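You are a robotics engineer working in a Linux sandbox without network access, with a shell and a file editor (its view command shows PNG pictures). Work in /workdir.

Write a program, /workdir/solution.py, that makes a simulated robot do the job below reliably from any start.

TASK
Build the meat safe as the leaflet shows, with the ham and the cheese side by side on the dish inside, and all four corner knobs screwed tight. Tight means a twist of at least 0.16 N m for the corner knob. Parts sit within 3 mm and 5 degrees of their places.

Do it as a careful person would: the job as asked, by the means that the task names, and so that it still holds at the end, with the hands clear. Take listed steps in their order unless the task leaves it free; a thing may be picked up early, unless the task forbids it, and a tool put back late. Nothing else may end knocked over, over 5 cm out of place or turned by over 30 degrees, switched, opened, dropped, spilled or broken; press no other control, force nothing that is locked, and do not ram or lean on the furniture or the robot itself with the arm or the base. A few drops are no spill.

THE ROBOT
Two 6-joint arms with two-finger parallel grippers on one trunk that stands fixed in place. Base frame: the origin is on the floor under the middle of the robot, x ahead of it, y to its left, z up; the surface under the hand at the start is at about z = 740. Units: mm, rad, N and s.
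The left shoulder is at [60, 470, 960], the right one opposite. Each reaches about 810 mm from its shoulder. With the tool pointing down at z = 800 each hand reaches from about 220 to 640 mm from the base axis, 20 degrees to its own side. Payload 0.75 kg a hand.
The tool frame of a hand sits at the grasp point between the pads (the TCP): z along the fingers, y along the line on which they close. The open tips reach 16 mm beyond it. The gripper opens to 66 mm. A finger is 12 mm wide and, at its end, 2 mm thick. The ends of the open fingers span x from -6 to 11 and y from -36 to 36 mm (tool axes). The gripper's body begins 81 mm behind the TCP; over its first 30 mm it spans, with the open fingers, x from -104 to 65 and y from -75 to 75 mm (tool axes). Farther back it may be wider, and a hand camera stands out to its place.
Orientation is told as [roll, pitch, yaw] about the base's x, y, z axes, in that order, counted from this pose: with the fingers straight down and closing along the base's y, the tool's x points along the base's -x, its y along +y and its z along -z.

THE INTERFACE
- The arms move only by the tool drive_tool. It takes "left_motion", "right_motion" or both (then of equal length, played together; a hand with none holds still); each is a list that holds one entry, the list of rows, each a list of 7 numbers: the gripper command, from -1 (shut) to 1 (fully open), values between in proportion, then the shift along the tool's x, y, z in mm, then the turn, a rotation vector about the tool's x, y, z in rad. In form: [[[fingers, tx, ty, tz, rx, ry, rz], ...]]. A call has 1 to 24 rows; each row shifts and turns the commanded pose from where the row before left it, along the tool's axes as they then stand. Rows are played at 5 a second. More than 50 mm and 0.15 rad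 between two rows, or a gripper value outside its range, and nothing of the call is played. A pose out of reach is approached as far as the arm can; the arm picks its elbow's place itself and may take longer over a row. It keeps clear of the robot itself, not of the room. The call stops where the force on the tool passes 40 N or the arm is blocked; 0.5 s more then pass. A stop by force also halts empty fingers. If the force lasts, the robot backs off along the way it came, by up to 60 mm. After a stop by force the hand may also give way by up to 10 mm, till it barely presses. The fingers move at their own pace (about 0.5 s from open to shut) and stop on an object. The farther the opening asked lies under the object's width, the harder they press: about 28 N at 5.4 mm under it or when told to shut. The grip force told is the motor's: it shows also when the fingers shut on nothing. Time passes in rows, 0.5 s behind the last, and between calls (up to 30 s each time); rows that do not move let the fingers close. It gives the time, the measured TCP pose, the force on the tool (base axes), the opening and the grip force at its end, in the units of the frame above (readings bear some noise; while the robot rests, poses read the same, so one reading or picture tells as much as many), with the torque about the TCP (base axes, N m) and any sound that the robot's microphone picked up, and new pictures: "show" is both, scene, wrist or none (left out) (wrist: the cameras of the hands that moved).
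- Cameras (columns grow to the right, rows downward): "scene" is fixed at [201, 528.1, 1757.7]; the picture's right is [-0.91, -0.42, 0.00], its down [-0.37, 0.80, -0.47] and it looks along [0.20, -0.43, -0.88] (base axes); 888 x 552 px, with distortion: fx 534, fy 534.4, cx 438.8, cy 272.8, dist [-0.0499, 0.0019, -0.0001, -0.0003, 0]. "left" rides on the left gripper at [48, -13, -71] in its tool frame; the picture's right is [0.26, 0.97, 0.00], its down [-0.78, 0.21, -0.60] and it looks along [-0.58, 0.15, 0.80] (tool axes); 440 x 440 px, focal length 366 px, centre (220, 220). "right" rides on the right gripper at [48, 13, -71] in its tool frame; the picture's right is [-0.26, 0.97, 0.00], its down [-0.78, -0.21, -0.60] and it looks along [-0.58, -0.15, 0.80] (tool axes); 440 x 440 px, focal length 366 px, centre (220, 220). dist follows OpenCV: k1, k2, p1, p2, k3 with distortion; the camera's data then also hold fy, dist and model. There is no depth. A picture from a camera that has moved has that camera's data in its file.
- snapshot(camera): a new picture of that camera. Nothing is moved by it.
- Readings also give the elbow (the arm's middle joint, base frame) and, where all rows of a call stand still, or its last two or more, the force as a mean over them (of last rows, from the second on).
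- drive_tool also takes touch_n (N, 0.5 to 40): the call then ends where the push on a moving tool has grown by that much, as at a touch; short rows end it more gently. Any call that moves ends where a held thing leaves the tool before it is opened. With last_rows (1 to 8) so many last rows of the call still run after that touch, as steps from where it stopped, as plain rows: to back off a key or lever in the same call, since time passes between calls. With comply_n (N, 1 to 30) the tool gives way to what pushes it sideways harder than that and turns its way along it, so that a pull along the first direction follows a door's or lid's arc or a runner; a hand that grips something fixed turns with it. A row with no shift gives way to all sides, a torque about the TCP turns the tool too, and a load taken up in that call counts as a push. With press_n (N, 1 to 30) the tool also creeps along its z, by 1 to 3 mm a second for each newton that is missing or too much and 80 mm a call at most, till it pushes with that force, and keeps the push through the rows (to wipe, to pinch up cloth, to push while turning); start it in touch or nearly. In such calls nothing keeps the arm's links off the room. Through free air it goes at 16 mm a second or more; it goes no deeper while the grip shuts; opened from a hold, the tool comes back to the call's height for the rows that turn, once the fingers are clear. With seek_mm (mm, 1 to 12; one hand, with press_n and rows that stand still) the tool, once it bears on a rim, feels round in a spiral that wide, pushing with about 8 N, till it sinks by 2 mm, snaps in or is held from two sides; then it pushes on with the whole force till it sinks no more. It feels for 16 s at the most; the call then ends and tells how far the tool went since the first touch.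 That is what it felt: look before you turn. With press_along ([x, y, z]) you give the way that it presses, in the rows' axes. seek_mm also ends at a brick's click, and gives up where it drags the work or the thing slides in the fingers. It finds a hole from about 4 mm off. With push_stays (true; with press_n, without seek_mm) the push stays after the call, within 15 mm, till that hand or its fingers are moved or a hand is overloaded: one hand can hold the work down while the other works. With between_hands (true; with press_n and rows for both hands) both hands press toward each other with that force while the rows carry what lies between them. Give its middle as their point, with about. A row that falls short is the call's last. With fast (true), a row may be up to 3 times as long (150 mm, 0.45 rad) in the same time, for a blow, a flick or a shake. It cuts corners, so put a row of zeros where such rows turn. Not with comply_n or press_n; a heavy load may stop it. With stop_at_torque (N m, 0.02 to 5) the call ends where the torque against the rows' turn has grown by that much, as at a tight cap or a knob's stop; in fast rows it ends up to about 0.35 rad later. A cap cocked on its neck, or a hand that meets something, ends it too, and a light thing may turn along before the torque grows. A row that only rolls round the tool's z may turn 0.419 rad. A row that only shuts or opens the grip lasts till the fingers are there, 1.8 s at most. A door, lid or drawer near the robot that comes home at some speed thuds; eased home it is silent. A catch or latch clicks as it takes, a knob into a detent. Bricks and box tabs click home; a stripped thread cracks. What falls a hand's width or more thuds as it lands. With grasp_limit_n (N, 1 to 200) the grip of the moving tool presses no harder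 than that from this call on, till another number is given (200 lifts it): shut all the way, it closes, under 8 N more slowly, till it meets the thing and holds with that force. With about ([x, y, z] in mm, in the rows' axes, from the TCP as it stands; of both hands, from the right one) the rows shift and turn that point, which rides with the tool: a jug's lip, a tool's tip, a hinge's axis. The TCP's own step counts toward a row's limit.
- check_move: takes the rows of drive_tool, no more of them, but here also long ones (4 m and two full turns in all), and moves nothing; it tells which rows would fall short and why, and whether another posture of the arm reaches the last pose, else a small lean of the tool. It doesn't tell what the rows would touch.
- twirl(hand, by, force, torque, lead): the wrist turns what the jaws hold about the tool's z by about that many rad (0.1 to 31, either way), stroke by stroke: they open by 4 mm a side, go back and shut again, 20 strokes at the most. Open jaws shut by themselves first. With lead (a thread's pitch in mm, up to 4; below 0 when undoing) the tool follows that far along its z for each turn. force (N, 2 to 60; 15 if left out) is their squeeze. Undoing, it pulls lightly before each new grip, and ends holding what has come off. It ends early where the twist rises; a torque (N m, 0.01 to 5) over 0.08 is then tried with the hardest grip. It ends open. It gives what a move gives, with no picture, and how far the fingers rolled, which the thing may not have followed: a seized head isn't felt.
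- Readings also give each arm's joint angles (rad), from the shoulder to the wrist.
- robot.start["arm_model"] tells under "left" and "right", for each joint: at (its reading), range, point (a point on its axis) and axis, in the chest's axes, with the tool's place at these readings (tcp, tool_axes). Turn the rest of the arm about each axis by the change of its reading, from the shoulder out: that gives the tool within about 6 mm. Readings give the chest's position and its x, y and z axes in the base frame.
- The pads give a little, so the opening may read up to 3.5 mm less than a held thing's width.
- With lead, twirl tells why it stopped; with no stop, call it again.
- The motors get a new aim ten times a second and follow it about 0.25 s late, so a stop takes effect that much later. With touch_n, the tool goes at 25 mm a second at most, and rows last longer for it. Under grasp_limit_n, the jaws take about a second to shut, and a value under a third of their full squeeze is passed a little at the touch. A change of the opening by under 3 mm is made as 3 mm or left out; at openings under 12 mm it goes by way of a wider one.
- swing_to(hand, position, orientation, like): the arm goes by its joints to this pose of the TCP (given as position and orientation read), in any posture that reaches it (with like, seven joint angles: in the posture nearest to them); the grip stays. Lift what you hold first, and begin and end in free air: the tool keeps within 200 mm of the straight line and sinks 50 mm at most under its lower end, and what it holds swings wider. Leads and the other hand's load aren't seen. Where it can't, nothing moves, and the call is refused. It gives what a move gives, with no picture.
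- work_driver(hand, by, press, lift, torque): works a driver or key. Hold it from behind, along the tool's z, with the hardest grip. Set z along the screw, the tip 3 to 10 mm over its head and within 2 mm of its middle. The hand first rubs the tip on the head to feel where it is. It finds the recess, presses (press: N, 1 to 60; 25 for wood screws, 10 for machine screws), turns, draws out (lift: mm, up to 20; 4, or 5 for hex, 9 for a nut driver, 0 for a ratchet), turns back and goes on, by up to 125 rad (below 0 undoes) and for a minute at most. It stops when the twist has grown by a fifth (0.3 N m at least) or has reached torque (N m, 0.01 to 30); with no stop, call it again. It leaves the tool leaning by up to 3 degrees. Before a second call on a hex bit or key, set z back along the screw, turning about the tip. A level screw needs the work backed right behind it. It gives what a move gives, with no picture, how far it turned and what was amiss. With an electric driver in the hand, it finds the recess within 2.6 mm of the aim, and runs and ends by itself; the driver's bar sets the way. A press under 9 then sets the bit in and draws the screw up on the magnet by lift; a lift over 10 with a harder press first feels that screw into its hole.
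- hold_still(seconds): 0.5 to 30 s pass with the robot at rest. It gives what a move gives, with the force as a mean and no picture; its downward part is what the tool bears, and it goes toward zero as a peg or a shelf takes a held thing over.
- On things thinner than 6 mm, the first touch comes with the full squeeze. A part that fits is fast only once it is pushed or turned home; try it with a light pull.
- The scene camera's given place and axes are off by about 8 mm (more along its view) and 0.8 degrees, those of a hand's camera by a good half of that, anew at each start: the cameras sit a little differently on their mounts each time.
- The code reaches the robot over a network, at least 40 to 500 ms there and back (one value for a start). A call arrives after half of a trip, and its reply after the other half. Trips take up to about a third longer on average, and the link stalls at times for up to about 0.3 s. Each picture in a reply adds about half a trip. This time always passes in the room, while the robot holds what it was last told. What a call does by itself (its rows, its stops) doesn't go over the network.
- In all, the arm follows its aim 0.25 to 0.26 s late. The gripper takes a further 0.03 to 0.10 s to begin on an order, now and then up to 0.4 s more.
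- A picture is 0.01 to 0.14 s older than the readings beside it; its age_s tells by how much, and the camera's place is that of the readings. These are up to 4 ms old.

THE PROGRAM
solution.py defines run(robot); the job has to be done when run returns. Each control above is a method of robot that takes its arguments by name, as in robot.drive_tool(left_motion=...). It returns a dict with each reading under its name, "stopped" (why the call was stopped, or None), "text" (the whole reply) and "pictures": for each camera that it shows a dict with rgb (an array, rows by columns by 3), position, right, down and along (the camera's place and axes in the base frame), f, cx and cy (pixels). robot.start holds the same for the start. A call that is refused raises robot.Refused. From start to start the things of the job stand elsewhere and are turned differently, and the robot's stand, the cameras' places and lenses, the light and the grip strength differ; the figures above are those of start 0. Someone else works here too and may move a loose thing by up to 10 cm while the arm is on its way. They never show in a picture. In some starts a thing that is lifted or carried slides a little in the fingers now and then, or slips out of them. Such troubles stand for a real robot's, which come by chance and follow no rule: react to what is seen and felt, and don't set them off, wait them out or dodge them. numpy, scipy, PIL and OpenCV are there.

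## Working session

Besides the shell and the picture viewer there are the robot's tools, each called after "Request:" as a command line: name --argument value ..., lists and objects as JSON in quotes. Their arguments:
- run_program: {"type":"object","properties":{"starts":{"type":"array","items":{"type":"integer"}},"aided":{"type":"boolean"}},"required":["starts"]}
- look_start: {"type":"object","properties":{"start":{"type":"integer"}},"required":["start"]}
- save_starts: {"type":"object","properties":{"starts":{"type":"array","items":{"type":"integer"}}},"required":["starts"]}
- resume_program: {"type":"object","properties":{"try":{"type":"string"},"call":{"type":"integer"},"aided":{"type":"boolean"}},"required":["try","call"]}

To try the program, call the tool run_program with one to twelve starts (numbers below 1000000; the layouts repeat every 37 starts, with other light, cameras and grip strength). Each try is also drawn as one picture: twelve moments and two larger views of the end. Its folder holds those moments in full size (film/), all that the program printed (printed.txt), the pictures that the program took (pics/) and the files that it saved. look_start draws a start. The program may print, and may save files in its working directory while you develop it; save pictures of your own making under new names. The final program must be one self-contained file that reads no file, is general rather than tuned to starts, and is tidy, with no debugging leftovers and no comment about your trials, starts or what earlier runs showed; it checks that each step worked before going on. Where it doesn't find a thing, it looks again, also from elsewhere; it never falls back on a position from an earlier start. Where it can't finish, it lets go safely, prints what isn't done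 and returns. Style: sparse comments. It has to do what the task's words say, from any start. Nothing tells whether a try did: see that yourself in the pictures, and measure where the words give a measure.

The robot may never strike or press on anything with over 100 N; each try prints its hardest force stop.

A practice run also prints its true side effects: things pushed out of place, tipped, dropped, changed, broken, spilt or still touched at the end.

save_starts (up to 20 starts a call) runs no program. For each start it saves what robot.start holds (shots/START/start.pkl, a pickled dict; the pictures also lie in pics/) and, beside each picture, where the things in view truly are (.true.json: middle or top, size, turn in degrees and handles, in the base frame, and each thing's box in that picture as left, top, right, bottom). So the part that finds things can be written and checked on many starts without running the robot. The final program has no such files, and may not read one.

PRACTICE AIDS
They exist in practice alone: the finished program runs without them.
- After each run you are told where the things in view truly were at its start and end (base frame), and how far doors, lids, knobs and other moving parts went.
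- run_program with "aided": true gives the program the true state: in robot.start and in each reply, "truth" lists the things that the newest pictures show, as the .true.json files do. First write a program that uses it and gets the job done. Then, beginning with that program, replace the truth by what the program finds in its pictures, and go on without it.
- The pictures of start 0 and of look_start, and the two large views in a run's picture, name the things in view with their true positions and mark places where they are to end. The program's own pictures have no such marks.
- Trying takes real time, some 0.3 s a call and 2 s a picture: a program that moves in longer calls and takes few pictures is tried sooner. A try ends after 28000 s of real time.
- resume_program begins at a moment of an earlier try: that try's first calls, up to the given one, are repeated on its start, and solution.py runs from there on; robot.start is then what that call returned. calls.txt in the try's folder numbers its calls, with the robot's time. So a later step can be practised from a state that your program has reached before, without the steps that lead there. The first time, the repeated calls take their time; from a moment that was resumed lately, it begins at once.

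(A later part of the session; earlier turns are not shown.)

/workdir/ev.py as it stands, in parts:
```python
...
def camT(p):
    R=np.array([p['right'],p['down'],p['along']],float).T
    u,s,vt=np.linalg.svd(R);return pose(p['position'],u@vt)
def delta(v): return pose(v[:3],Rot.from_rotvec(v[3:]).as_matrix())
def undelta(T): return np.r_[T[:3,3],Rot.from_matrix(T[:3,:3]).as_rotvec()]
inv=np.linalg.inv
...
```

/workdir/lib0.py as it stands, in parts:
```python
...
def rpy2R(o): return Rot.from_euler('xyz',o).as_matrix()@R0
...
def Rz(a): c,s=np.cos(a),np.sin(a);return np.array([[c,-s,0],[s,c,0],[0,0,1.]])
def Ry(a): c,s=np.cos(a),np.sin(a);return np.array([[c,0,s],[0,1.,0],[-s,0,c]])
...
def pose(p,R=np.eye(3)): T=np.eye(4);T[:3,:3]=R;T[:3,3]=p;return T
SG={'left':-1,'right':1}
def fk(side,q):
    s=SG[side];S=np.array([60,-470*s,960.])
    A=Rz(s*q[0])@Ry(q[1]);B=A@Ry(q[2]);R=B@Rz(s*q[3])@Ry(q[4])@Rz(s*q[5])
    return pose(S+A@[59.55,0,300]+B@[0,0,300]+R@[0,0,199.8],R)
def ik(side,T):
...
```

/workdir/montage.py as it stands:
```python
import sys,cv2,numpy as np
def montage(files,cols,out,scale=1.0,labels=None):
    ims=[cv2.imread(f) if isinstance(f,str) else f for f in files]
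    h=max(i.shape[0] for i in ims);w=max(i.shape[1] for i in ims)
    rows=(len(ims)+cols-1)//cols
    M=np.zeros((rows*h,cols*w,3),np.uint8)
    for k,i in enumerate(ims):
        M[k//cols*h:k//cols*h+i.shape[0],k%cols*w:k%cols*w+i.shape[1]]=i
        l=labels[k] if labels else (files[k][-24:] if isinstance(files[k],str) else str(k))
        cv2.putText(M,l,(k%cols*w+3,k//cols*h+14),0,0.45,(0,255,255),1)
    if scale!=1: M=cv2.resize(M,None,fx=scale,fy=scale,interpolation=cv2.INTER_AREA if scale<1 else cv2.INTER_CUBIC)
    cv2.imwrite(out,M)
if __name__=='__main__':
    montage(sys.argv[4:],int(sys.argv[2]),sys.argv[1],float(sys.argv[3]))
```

```bash
cd /workdir
cat > fr1.py <<'E'
from ev import *
def torque(side,q):
    U=lambda q:(lambda s,A,B,T:0.8*(A@[30,0,200])[2]+0.9*(A@[59.55,0,300]+B@[0,0,160])[2]+0.7*(T[:3,3]-110*T[:3,2])[2])(SG[side],Rz(SG[side]*q[0])@Ry(q[1]),Rz(SG[side]*q[0])@Ry(q[1]+q[2]),fk(side,q))*9.81e-3
    return np.array([-(U(q+1e-4*e)-U(q))/1e-4 for e in np.eye(6)])
def jac(side,q):
    T=fk(side,q);J=[]
    for e in np.eye(6):
        U=fk(side,q+1e-5*e);J.append(np.r_[(U[:3,3]-T[:3,3])/1000,Rot.from_matrix(U[:3,:3]@T[:3,:3].T).as_rotvec()]/1e-5)
    return np.array(J).T
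for s in (1,3):
  for side in ('left','right'):
    L=[r for r in pickle.load(open(f'runs/005_start{s}/log.pkl','rb'))[:80] if r['side']==side]
    DQ=[];TAU=[];G=[];S=[]
    for a,r in zip(L,L[1:]):
        q=np.array(r[side+'_joint angles'])[[0,1,3,4,5,6]];qc=ik(side,r['cmd'])
        T=r['cmd'].copy();A=a['cmd'];T[:3,3]+=0.1*(A[:3,3]-T[:3,3]);T[:3,:3]=T[:3,:3]@Rot.from_rotvec(0.1*Rot.from_matrix(T[:3,:3].T@A[:3,:3]).as_rotvec()).as_matrix()
        DQ.append(q-qc);TAU.append(jac(side,q).T@np.r_[r[side+'_wrist_force'],r[side+'_moment']]);G.append(torque(side,q));S.append(np.tanh((qc-ik(side,T))/0.004))
    DQ,TAU,G,S=map(np.array,(DQ,TAU,G,S))
    print(s,side)
    for j in range(6):
        A=np.c_[TAU[:,j],G[:,j],np.ones(len(G))];c=np.linalg.lstsq(A,DQ[:,j]*1000,rcond=1e-4)[0]
        A2=np.c_[S[:,j],G[:,j],np.ones(len(G))][:17];c2=np.linalg.lstsq(A2,DQ[:17,j]*1000,rcond=1e-4)[0]
        print('  ',j,c.round(2),(A@c-DQ[:,j]*1000).std().round(1),'tau range',TAU[:,j].min().round(2),TAU[:,j].max().round(2),'G',G[:,j].mean().round(1),'| sign',c2.round(1),(A2@c2-DQ[:17,j]*1000).std().round(1))
E
python3 fr1.py
```

```text
1 left
   0 [ 1.16  0.   -0.66] 4.4 tau range -0.55 0.75 G 0.0 | sign [-3.8  0.  -0.4] 2.5
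   1 [-5.58 -1.5  23.28] 9.1 tau range -0.5 1.21 G 6.6 | sign [-9.6  0.8  9.5] 5.9
   2 [  6.79 -13.78  59.87] 9.0 tau range -1.68 1.87 G 3.4 | sign [ -9.  -13.6  59.7] 8.4
   3 [ 4.45 29.81  0.22] 3.8 tau range -0.3 0.3 G -0.0 | sign [-4.4 10.3 -0.8] 2.3
   4 [-2.87  3.86 -1.34] 4.7 tau range -0.98 1.27 G -0.0 | sign [-1.8 13.5 -1.2] 4.8
   5 [91.32  0.   -1.9 ] 4.8 tau range -0.09 0.06 G 0.0 | sign [-6.2  0.  -3. ] 3.2
1 right
   0 [4.43 0.   0.03] 4.6 tau range -0.62 0.66 G 0.0 | sign [-4.6  0.   1.9] 3.3
   1 [-2.66 -5.96 62.42] 9.2 tau range -0.7 1.46 G 7.3 | sign [-14.  -0.  18.] 6.1
   2 [  6.93  19.05 -49.62] 5.7 tau range -1.9 1.98 G 3.3 | sign [-11.4  -6.3  38.9] 9.8
   3 [ 5.3  20.22  1.69] 2.7 tau range -0.34 0.26 G -0.0 | sign [ -4.2 -12.7  -2.1] 2.2
   4 [-2.89  5.5  -4.14] 3.8 tau range -1.54 1.73 G 0.0 | sign [-3.3  3.5 -4.2] 6.6
   5 [77.92  0.   -2.07] 3.1 tau range -0.09 0.09 G 0.0 | sign [-6.3  0.  -1. ] 3.5
3 left
   0 [ 1.86  0.   -0.  ] 4.7 tau range -0.4 0.78 G 0.0 | sign [-4.1  0.  -0.2] 2.6
   1 [-14.84   3.49  -5.9 ] 8.1 tau range -0.67 1.06 G 6.9 | sign [-11.9   3.8  -5.8] 4.0
   2 [  3.98 -24.73  96.69] 4.7 tau range -1.91 2.04 G 3.5 | sign [ -6.9 -44.2 164.2] 4.7
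   3 [ 3.74 38.19  1.34] 3.0 tau range -0.23 0.25 G -0.0 | sign [-1.8 27.5  0.9] 2.7
   4 [ 0.39 12.11 -0.84] 2.7 tau range -1.65 1.69 G 0.1 | sign [-0.7  4.5  0.1] 2.7
   5 [112.98   0.    -0.01] 4.8 tau range -0.07 0.02 G 0.0 | sign [-7.1  0.   1.8] 3.2
3 right
   0 [5.29 0.   0.19] 3.3 tau range -0.87 0.64 G 0.0 | sign [-3.1  0.   0.7] 1.4
   1 [-1.39 -6.43 61.85] 7.9 tau range -0.76 1.31 G 6.5 | sign [-10.5  -0.8  25. ] 4.0
   2 [  6.43  10.93 -25.56] 3.8 tau range -1.91 1.89 G 3.2 | sign [ -8.8  14.4 -36.6] 4.6
   3 [-1.39 41.07 -2.28] 2.5 tau range -0.41 0.27 G 0.0 | sign [-3.1 24.7 -0.6] 3.5
   4 [-1.47  5.39  1.2 ] 3.1 tau range -1.19 1.38 G -0.0 | sign [-0.9 26.3 -0.8] 4.1
   5 [107.79   0.     1.7 ] 4.4 tau range -0.08 0.07 G 0.0 | sign [-7.   0.  -1.3] 4.2
```

```bash
cd /workdir; python3 - <<'E'
import pickle
for s in (1,3):
    L=pickle.load(open(f'runs/005_start{s}/log.pkl','rb'))
    print({(tuple(t['centre']),t['yaw']) for r in L[:40] for t in r.get('truth',[]) if 'base' in t['name']})
E
cat > cal4.py <<'E'
from ev import *
D=pickle.load(open('cal1.pkl','rb'))
for s in (1,3):
    dd=[d for d in D if d['s']==s];X={}
    for d in dd:
        r=d['r'];side=r['side'];T=pose(r[side+'_position'],rpy2R(r[side+'_orientation']));d['q']=ik(side,T);X.setdefault(side,inv(T)@camT(r['pictures'][side]))
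    def res(v,sh):
        out=[]
        for d in dd:
            side=d['r']['side'];u=v[:18] if side=='left' else v[18:36];S=pose([60,-470*SG[side],960])
            B=d['B']@delta(np.r_[v[36:38],0,0,0,v[38]])
            C=S@delta(np.r_[u[12:17],0])@inv(S)@fk(side,d['q']+u[:6])@X[side]@delta(u[6:12]);e=undelta(inv(inv(C)@B)@d['T']);out.append(e*[1,1,.5,200,200,300])
        pr=np.r_[[.05]*6,4,4,4,.01,.01,.01,sh[0],sh[0],sh[0],sh[1],sh[1],sh[1]]
        return np.r_[np.ravel(out),v[:18]/pr*.3,v[18:36]/pr*.3,v[36:]/[.3,.3,.005]*.3]
    for sh in ((.01,1e-5),(5,1e-5),(5,.01)):
        r=least_squares(res,np.zeros(39),args=(sh,))
        e=r.fun[:len(dd)*6].reshape(-1,6)/[1,1,.5,200,200,300]*[1,1,1,57.3,57.3,57.3]
        print(s,sh,'B',r.x[36:],'rms',np.sqrt((e**2).mean(0)).round(2))
        for u in (r.x[:18],r.x[18:36]): print('   dq',np.degrees(u[:6]).round(2),'cam',u[6:9].round(1),np.degrees(u[9:12]).round(2),'shift',u[12:15].round(1),np.degrees(u[15:17]).round(2))
E
python3 cal4.py
```

```text
{((359.0, 56.0, 754.0), -96.0)}
{((387.0, -38.0, 754.0), -83.0)}
1 (0.01, 1e-05) B [-0.622  2.625 -0.002] rms [0.52 0.49 0.65 0.14 0.1  0.05]
   dq [-1.19 -0.45  0.65  2.93 -0.7   3.39] cam [ 2.5 -2.6 -4.8] [-0.    0.11 -0.14] shift [-0.  0. -0.] [ 0. -0.]
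   dq [-1.4  -0.77  0.64  4.1  -0.61 -7.35] cam [-2.1 -0.7  1.8] [-0.15  0.31 -0.09] shift [-0. -0. -0.] [0. 0.]
1 (5, 1e-05) B [-0.012  0.012 -0.001] rms [0.25 0.25 0.33 0.09 0.09 0.05]
   dq [-0.94 -0.17  0.33  2.92 -0.73  3.67] cam [ 1.9 -2.7 -4.4] [ 0.03  0.11 -0.14] shift [-2.1  2.5  0.9] [ 0. -0.]
   dq [-1.04 -0.13 -0.14  4.1  -0.62 -7.01] cam [-1.5 -0.2  2. ] [-0.09  0.28 -0.11] shift [-1.5 -5.6  1. ] [0. 0.]
1 (5, 0.01) B [-0.009  0.011 -0.   ] rms [0.16 0.18 0.21 0.07 0.06 0.05]
   dq [-0.87  0.18  0.31  3.11 -0.72  3.77] cam [ 2.  -1.9 -5.2] [ 0.1   0.08 -0.17] shift [-1.4  3.1 -0.4] [-0.11 -0.47]
   dq [-1.09 -0.15 -0.11  4.04 -0.64 -7.11] cam [-1.5 -0.3  2.2] [-0.09  0.26 -0.13] shift [-2.  -5.3  1.2] [0.05 0.09]
3 (0.01, 1e-05) B [ 0.2   -0.297  0.006] rms [0.32 0.26 0.4  0.09 0.09 0.05]
   dq [-0.46 -0.37  0.26  1.33 -0.12  0.08] cam [0.7 1.4 5.5] [-0.29 -0.34 -0.27] shift [ 0.  0. -0.] [-0.  0.]
   dq [ 0.66  0.33 -0.56 -1.68  0.47 -1.92] cam [ 3.3 -4.  -1.6] [-0.06 -0.09 -0.24] shift [ 0. -0. -0.] [0. 0.]
3 (5, 1e-05) B [ 0.008 -0.021  0.003] rms [0.28 0.29 0.35 0.09 0.07 0.04]
   dq [ 0.03 -0.4   0.18  1.29 -0.06  0.41] cam [0.2 1.7 5.1] [-0.26 -0.33 -0.26] shift [ 4.3  3.  -1.3] [-0.  0.]
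   dq [ 0.73  0.19 -0.54 -1.66  0.57 -1.69] cam [ 3.8 -3.6 -2.3] [-0.05 -0.12 -0.26] shift [ 1.1  0.1 -1.9] [0. 0.]
3 (5, 0.01) B [ 0.007 -0.003  0.001] rms [0.17 0.2  0.2  0.04 0.05 0.04]
   dq [-0.38 -0.64  0.17  1.04 -0.04 -0.09] cam [0.7 1.1 5.6] [-0.34 -0.27 -0.21] shift [ 0.6  0.6 -0.2] [-0.02  0.53]
   dq [ 0.55 -0.16 -0.51 -1.74  0.59 -1.76] cam [ 3.8 -4.2 -1.9] [-0.13 -0.14 -0.28] shift [-0.1  1.4 -1.3] [-0.18  0.32]
```

```bash
cd /workdir
python3 montage.py v/a.png 8 0.55 shots/{4,5,6,9,10,12,15,17,19,22,24,27,29,31,33,35}/pics/000_{left,right}.png
```

```text
(no output)
```

View /workdir/v/a.png

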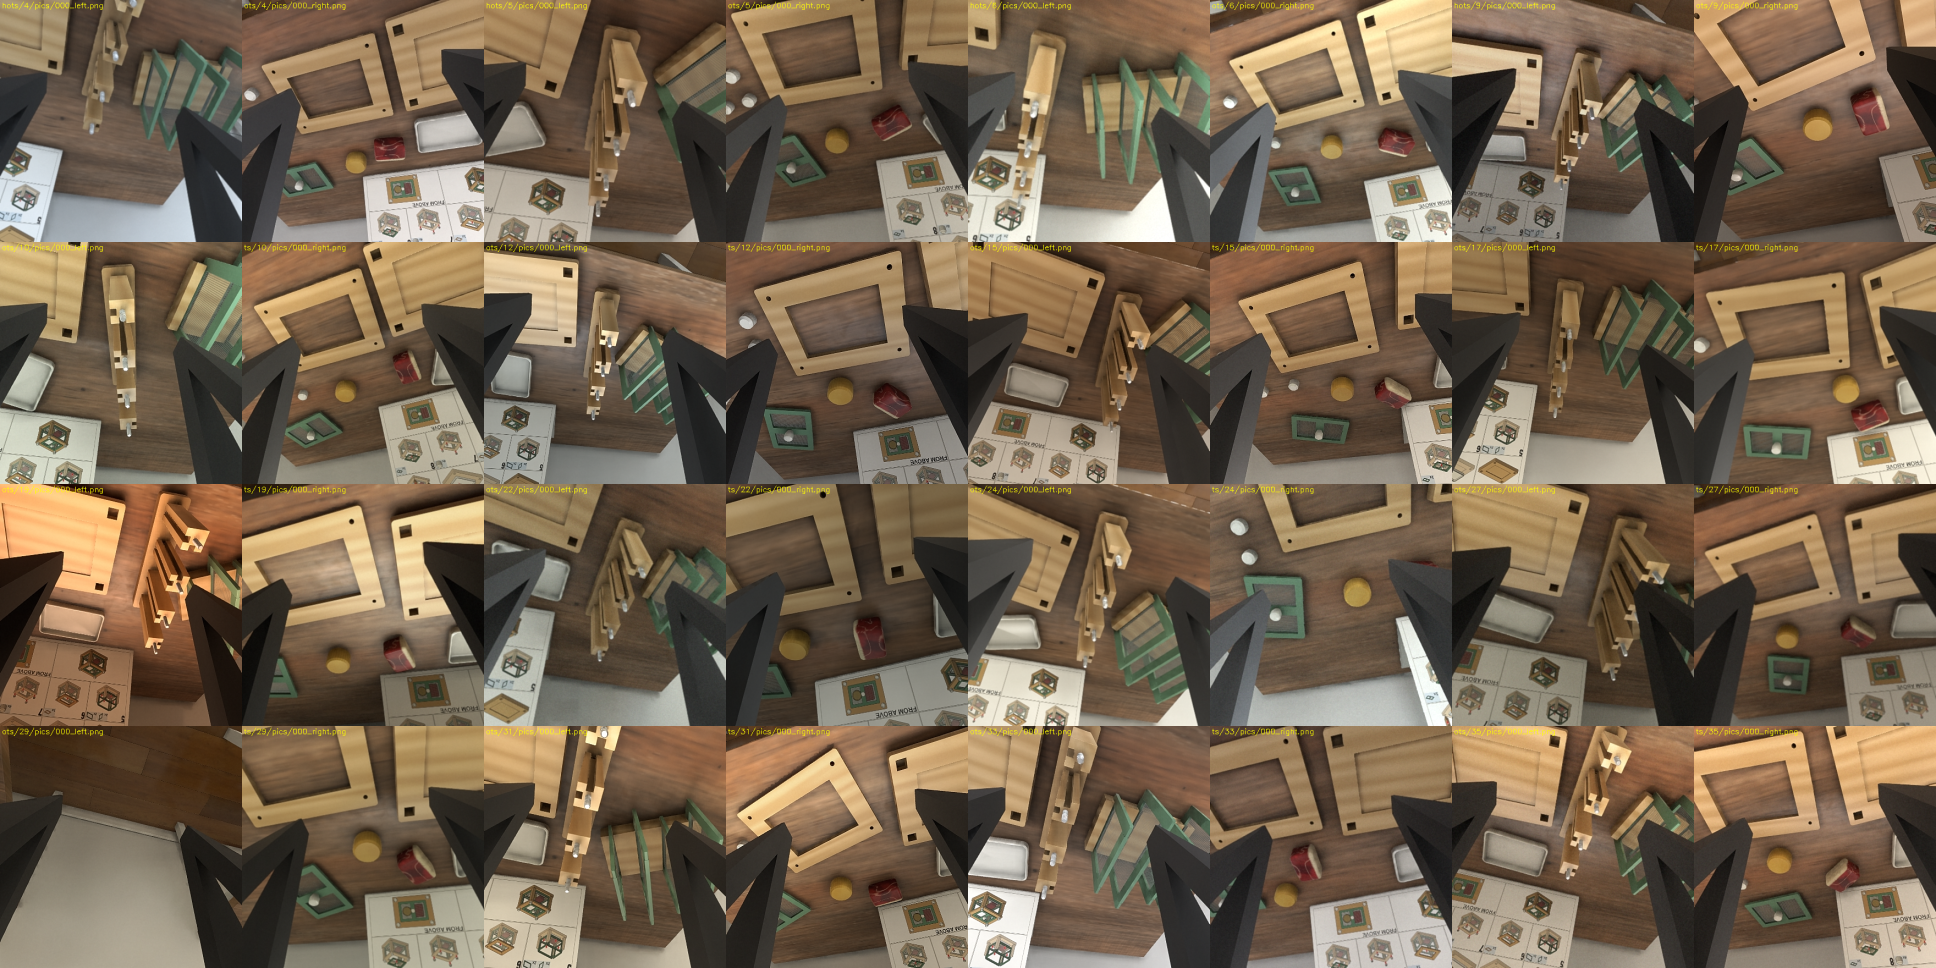

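```bash
cd /workdir; python3 - <<'E'
import pickle,numpy as np
for side in ('left','right'):
    A=np.array([(lambda s:s[side+'_position']+s[side+'_orientation'])(pickle.load(open(f'shots/{k}/start.pkl','rb'))) for k in range(37)])
    print(A.min(0),A.max(0),np.median(A,0)); print([(k,list(A[k].round(1))) for k in range(37) if abs(A[k]-np.median(A,0))[:3].max()>130])
E
mkdir -p src; cat > src/10_math.py <<'E'
"""Builds the meat safe with both arms. Units: mm, rad, N; poses are 4x4 matrices."""
import itertools

import cv2
import numpy as np
from scipy.optimize import least_squares
from scipy.spatial.transform import Rotation

inv = np.linalg.inv
norm = np.linalg.norm
rad = np.radians
TABLE = 740.0
DOWN = np.diag([-1.0, 1.0, -1.0])


class Failed(Exception):
    """A step could not be done."""


class Stopped(Failed):
    """The robot ended a move early."""


# ---------------------------------------------------------------- geometry

def rot_x(a):
    c, s = np.cos(a), np.sin(a)
    return np.array([[1, 0, 0], [0, c, -s], [0, s, c]])


def rot_y(a):
    c, s = np.cos(a), np.sin(a)
    return np.array([[c, 0, s], [0, 1, 0], [-s, 0, c]])


def rot_z(a):
    c, s = np.cos(a), np.sin(a)
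    return np.array([[c, -s, 0], [s, c, 0], [0, 0, 1]])


def pose(p=(0, 0, 0), R=None):
    T = np.eye(4)
    T[:3, 3] = p
    if R is not None:
        T[:3, :3] = R
    return T


def flat(x, y, z, yaw=0.0):
    return pose((x, y, z), rot_z(yaw))


def twist(v):
    return pose(v[:3], cv2.Rodrigues(np.array(v[3:6], float))[0])


def untwist(T):
    return np.r_[T[:3, 3], Rotation.from_matrix(T[:3, :3]).as_rotvec()]


def apply(T, points):
    return np.asarray(points, float) @ T[:3, :3].T + T[:3, 3]


def shifted(T, d):
    return pose(T[:3, 3] + d, T[:3, :3])


def raised(T, dz):
    return shifted(T, (0, 0, dz))


def blend(A, B, t):
    turn = untwist(inv(A) @ B)[3:]
    return pose(A[:3, 3] * (1 - t) + B[:3, 3] * t, A[:3, :3] @ cv2.Rodrigues(turn * t)[0])


def wrap(a, period=2 * np.pi):
    return (a + period / 2) % period - period / 2


def yaw_of(T):
    return np.arctan2(T[1, 0], T[0, 0])


def lean_of(T):
    return np.arccos(np.clip(T[2, 2], -1, 1))


def hand(p, yaw=0.0, tilt=0.0, roll=0.0):
    """Tool pose: fingers down, then tipped by tilt toward the heading yaw."""
    return pose(p, rot_z(yaw) @ rot_y(-tilt) @ rot_x(roll) @ DOWN)
E
cat > src/20_arm.py <<'E'


# ---------------------------------------------------------------- arms

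UPPER = np.array([59.55, 0.0, 300.0])
FOREARM = 300.0
TOOL = 199.8
OPEN = 66.0
LOW = np.array([-3.0, -1.7, 0.40, -2.9, 0.22, -2.99])
HIGH = np.array([3.0, 1.16, 3.0, 2.9, 2.14, 2.99])


class Arm:
    """One arm: its calibrated kinematics, and motion that allows for sag and joint friction."""

    def __init__(self, rig, side):
        self.rig, self.side = rig, side
        model = rig.robot.start["arm_model"][side]
        self.shoulder = np.add(model["point"][1], (0, 0, round(rig.robot.start["chest position"][2])))
        self.sign = np.sign(model["axis"][0][2])
        self.read(rig.robot.start)
        picture = rig.robot.start["pictures"][side]
        self.nominal_mount = inv(self.forward(self.q)) @ camera_pose(picture)
        self.calibrate(np.zeros(17))
        self.sag = np.array([0, -17, -12, 0, 3, 0]) * 1e-3
        self.band = np.array([5, 11.5, 10, 4, 3, 6.5]) * 1e-3
        self.cmd = self.q + self.sag
        self.synced = False
        self.opening = OPEN
        self.held = None

    def calibrate(self, v):
        """v: joint offsets (6), camera mount error (6), shift (3) and tilt (2) of the arm's foot."""
        self.errors = v
        self.mount = self.nominal_mount @ twist(v[6:12])
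        self.root = pose(self.shoulder) @ twist(np.r_[v[12:17], 0]) @ pose(-self.shoulder)

    def links(self, q):
        A = rot_z(self.sign * q[0]) @ rot_y(q[1])
        B = A @ rot_y(q[2])
        R = B @ rot_z(self.sign * q[3]) @ rot_y(q[4]) @ rot_z(self.sign * q[5])
        elbow = self.shoulder + A @ UPPER
        wrist = elbow + B[:, 2] * FOREARM
        return elbow, wrist, pose(wrist + R[:, 2] * TOOL, R)

    def forward(self, q):
        return self.links(q)[2]

    def inverse(self, T):
        w = T[:3, 3] - TOOL * T[:3, 2] - self.shoulder
        upper, kink = norm(UPPER), np.arctan2(UPPER[0], UPPER[2])
        c = (w @ w - upper ** 2 - FOREARM ** 2) / (2 * upper * FOREARM)
        if abs(c) >= 1:
            return None
        bend, waist = np.arccos(c), np.arctan2(w[1], w[0])
        lift = np.arctan2(norm(w[:2]), w[2]) - np.arctan2(FOREARM * np.sin(bend), upper + FOREARM * c)
        M = (rot_z(waist) @ rot_y(lift + bend)).T @ T[:3, :3]
        return np.array([self.sign * waist, lift - kink, bend + kink, self.sign * np.arctan2(M[1, 2], M[0, 2]),
                         np.arccos(np.clip(M[2, 2], -1, 1)), self.sign * np.arctan2(M[2, 1], -M[2, 0])])

    def tool(self, q=None):
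        """Where the TCP truly is at the readings q."""
        return self.root @ self.forward((self.q if q is None else q) + self.errors[:6])

    def joints(self, T, margin=0.0):
        """The readings at which the TCP truly is at T, or None if out of reach."""
        q = self.inverse(inv(self.root) @ T)
        if q is None:
            return None
        q = q - self.errors[:6]
        room = margin * np.array([0, 0.2, 1, 1, 1, 0.7])
        return q if np.all(q > LOW + room) and np.all(q < HIGH - room) else None

    def read(self, reply):
        side = self.side
        q = np.array(reply[side + "_joint angles"])[[0, 1, 3, 4, 5, 6]]
        told = pose(reply[side + "_position"], Rotation.from_euler("xyz", reply[side + "_orientation"]).as_matrix() @ DOWN)
        here = self.forward(q)
        weight = np.array([14, 14, 14, 2500, 2500, 2500])
        J = np.array([untwist(inv(here) @ self.forward(q + 1e-5 * e)) / 1e-5 * weight for e in np.eye(6)]).T
        self.q = q + np.linalg.solve(J.T @ J + 2500 ** 2 * np.eye(6), J.T @ (untwist(inv(here) @ told) * weight))
        self.width = reply[side + "_grip_width"]
        self.force = np.array(reply[side + "_wrist_force"])

    def lose_sync(self):
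        self.cmd, self.synced = self.q + self.sag, False

    def sync(self):
        """In free air, makes the commanded pose known again."""
        if not self.synced:
            self.swing(self.q)

    def swing(self, q):
        cmd = q + self.sag
        T = self.forward(cmd)
        angles = Rotation.from_matrix(T[:3, :3] @ DOWN).as_euler("xyz")
        self.rig.call("swing_to", hand=self.side, position=T[:3, 3].tolist(), orientation=angles.tolist(),
                      like=np.insert(cmd, 2, 0).tolist())
        self.cmd, self.synced = cmd, True

    def play(self, cmds, rest=0, **options):
        """Drives through the commanded joint angles cmds, one row each."""
        grip = 2 * self.opening / OPEN - 1
        rows, T = [], self.forward(self.cmd)
        for cmd in cmds:
            goal = self.forward(cmd)
            step = untwist(inv(T) @ goal)
            parts = int(max(norm(step[:3]) / 49, norm(step[3:]) / 0.148)) + 1
            way = [blend(T, goal, k / parts) for k in range(parts + 1)]
            rows += [[grip] + untwist(inv(a) @ b).tolist() for a, b in zip(way, way[1:])]
            T, self.cmd = goal, cmd
        rows += [[grip] + [0.0] * 6] * rest
        for k in range(0, len(rows), 24):
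            reply = self.rig.call("drive_tool", **{self.side + "_motion": [rows[k:k + 24]]}, **options)
            if reply["stopped"]:
                self.lose_sync()
                raise Stopped(f"{self.side} arm stopped: {reply['stopped']}")

    def line(self, q, goal, step):
        """Joint angles along the straight way from q to the pose goal; None if the way leaves the arm's reach."""
        start = self.tool(q)
        gap = untwist(inv(start) @ goal)
        count = int(max(norm(gap[:3]) / step, norm(gap[3:]) / min(0.13, step / 150))) + 1
        way = [self.joints(blend(start, goal, k / count), -0.04) for k in range(1, count + 1)]
        if any(w is None for w in way) or np.abs(np.diff([q] + way, axis=0)).max() > 0.4:
            return None
        return way

    def follow(self, way, rest=0):
        """Goes through the joint angles of way, leading each joint by its friction."""
        cmds, last = [], self.q
        lead = np.clip(self.cmd - self.q - self.sag, -self.band, self.band)
        for q in way:
            lead = np.clip(lead + 4 * (q - last), -self.band, self.band)
            cmds.append(q + self.sag + lead)
            last = q
        self.play(cmds, rest)
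        if self.synced and norm(self.tool()[:3, 3] - self.tool(last)[:3, 3]) < 14:
            miss = np.clip(self.cmd - self.q - self.sag - lead, -0.01, 0.01) * (np.abs(lead) > 0.95 * self.band)
            self.sag = self.sag + 0.2 * miss
            self.band = np.clip(self.band + 0.06 * miss * np.sign(lead), 0.001, 0.03)

    def move(self, *goals, step=25.0, rest=0):
        """Straight moves, step mm a row."""
        way = [self.q]
        for goal in goals:
            part = self.line(way[-1], goal, step)
            if part is None:
                raise Failed(f"{self.side} arm cannot reach {goal[:3, 3].round()}")
            way += part
        self.follow(way[1:], rest)

    def nudge(self, goal):
        """One small closed-loop step: joints that must move are first taken through their dead band."""
        target = self.joints(goal, -0.05)
        if target is None:
            raise Failed(f"{self.side} arm cannot reach {goal[:3, 3].round()}")
        error = target - self.q
        way = np.sign(error)
        lead = way * np.maximum(way * (self.cmd - self.q - self.sag), 0.75 * self.band)
        needed = np.abs(error) > np.array([0.25, 0.4, 0.5, 1.0, 0.8, 2.0]) * 1e-3
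        self.play([np.where(needed, target + self.sag + lead, self.cmd)])

    def miss(self, goal, tip):
        """Shift and turn (base axes) that the point tip of the tool still lacks."""
        T = self.tool()
        return apply(goal, tip) - apply(T, tip), untwist(pose(R=goal[:3, :3] @ T[:3, :3].T))[3:]

    def settle(self, goal, tip=(0, 0, 0), across=0.5, height=1.0, angle=0.012, tries=10):
        for _ in range(tries):
            shift, turn = self.miss(goal, tip)
            if norm(shift[:2]) < across and abs(shift[2]) < height and norm(turn) < angle:
                return True
            self.nudge(goal)
        return False

    def jaws(self, opening, force=200, rest=2):
        self.opening = float(np.clip(opening, 0, OPEN))
        self.play([], rest, grasp_limit_n=force)


class Rig:
    """The robot with its two arms."""

    def __init__(self, robot):
        self.robot = robot
        self.left, self.right = self.arms = [Arm(self, side) for side in ("left", "right")]

    def call(self, control, **arguments):
        reply = getattr(self.robot, control)(**arguments)
        for arm in self.arms:
            if arm.side + "_position" in reply:
                arm.read(reply)
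                if arm.held:
                    arm.held.T = arm.tool() @ arm.held.grip
        return reply

    def other(self, arm):
        return self.right if arm is self.left else self.left

    def look(self, arm):
        return View(self.call("snapshot", camera=arm.side)["pictures"][arm.side], arm)


def camera_pose(picture):
    u, _, vt = np.linalg.svd(np.array([picture["right"], picture["down"], picture["along"]], float).T)
    return pose(picture["position"], u @ vt)
E
```

```text
[ 2.623e+02  1.580e+01  9.564e+02 -1.700e-02  9.000e-03 -5.000e-03] [4.1240e+02 7.0760e+02 1.0864e+03 2.1000e-02 2.5000e-02 2.0000e-03] [ 3.390e+02  1.497e+02  1.035e+03  1.700e-02  1.400e-02 -3.000e-03]
[(6, [np.float64(361.9), np.float64(307.2), np.float64(1002.7), np.float64(0.0), np.float64(0.0), np.float64(-0.0)]), (17, [np.float64(365.3), np.float64(290.3), np.float64(1069.3), np.float64(0.0), np.float64(0.0), np.float64(-0.0)]), (18, [np.float64(352.6), np.float64(15.8), np.float64(982.4), np.float64(0.0), np.float64(0.0), np.float64(-0.0)]), (29, [np.float64(370.3), np.float64(658.2), np.float64(1047.8), np.float64(-0.0), np.float64(0.0), np.float64(0.0)]), (32, [np.float64(334.5), np.float64(707.6), np.float64(1049.3), np.float64(-0.0), np.float64(0.0), np.float64(0.0)])]
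[ 2.688e+02 -3.319e+02  9.555e+02 -2.100e-02  9.000e-03 -2.000e-03] [ 4.4320e+02 -3.9800e+01  1.0774e+03 -5.0000e-03  1.9000e-02  9.0000e-03] [ 3.3540e+02 -1.3420e+02  1.0202e+03 -1.6000e-02  1.4000e-02  5.0000e-03]
[(9, [np.float64(443.2), np.float64(-316.3), np.float64(995.0), np.float64(-0.0), np.float64(0.0), np.float64(0.0)]), (18, [np.float64(366.5), np.float64(-331.9), np.float64(1073.9), np.float64(-0.0), np.float64(0.0), np.float64(0.0)]), (24, [np.float64(430.9), np.float64(-329.7), np.float64(1036.3), np.float64(-0.0), np.float64(0.0), np.float64(0.0)])]
```

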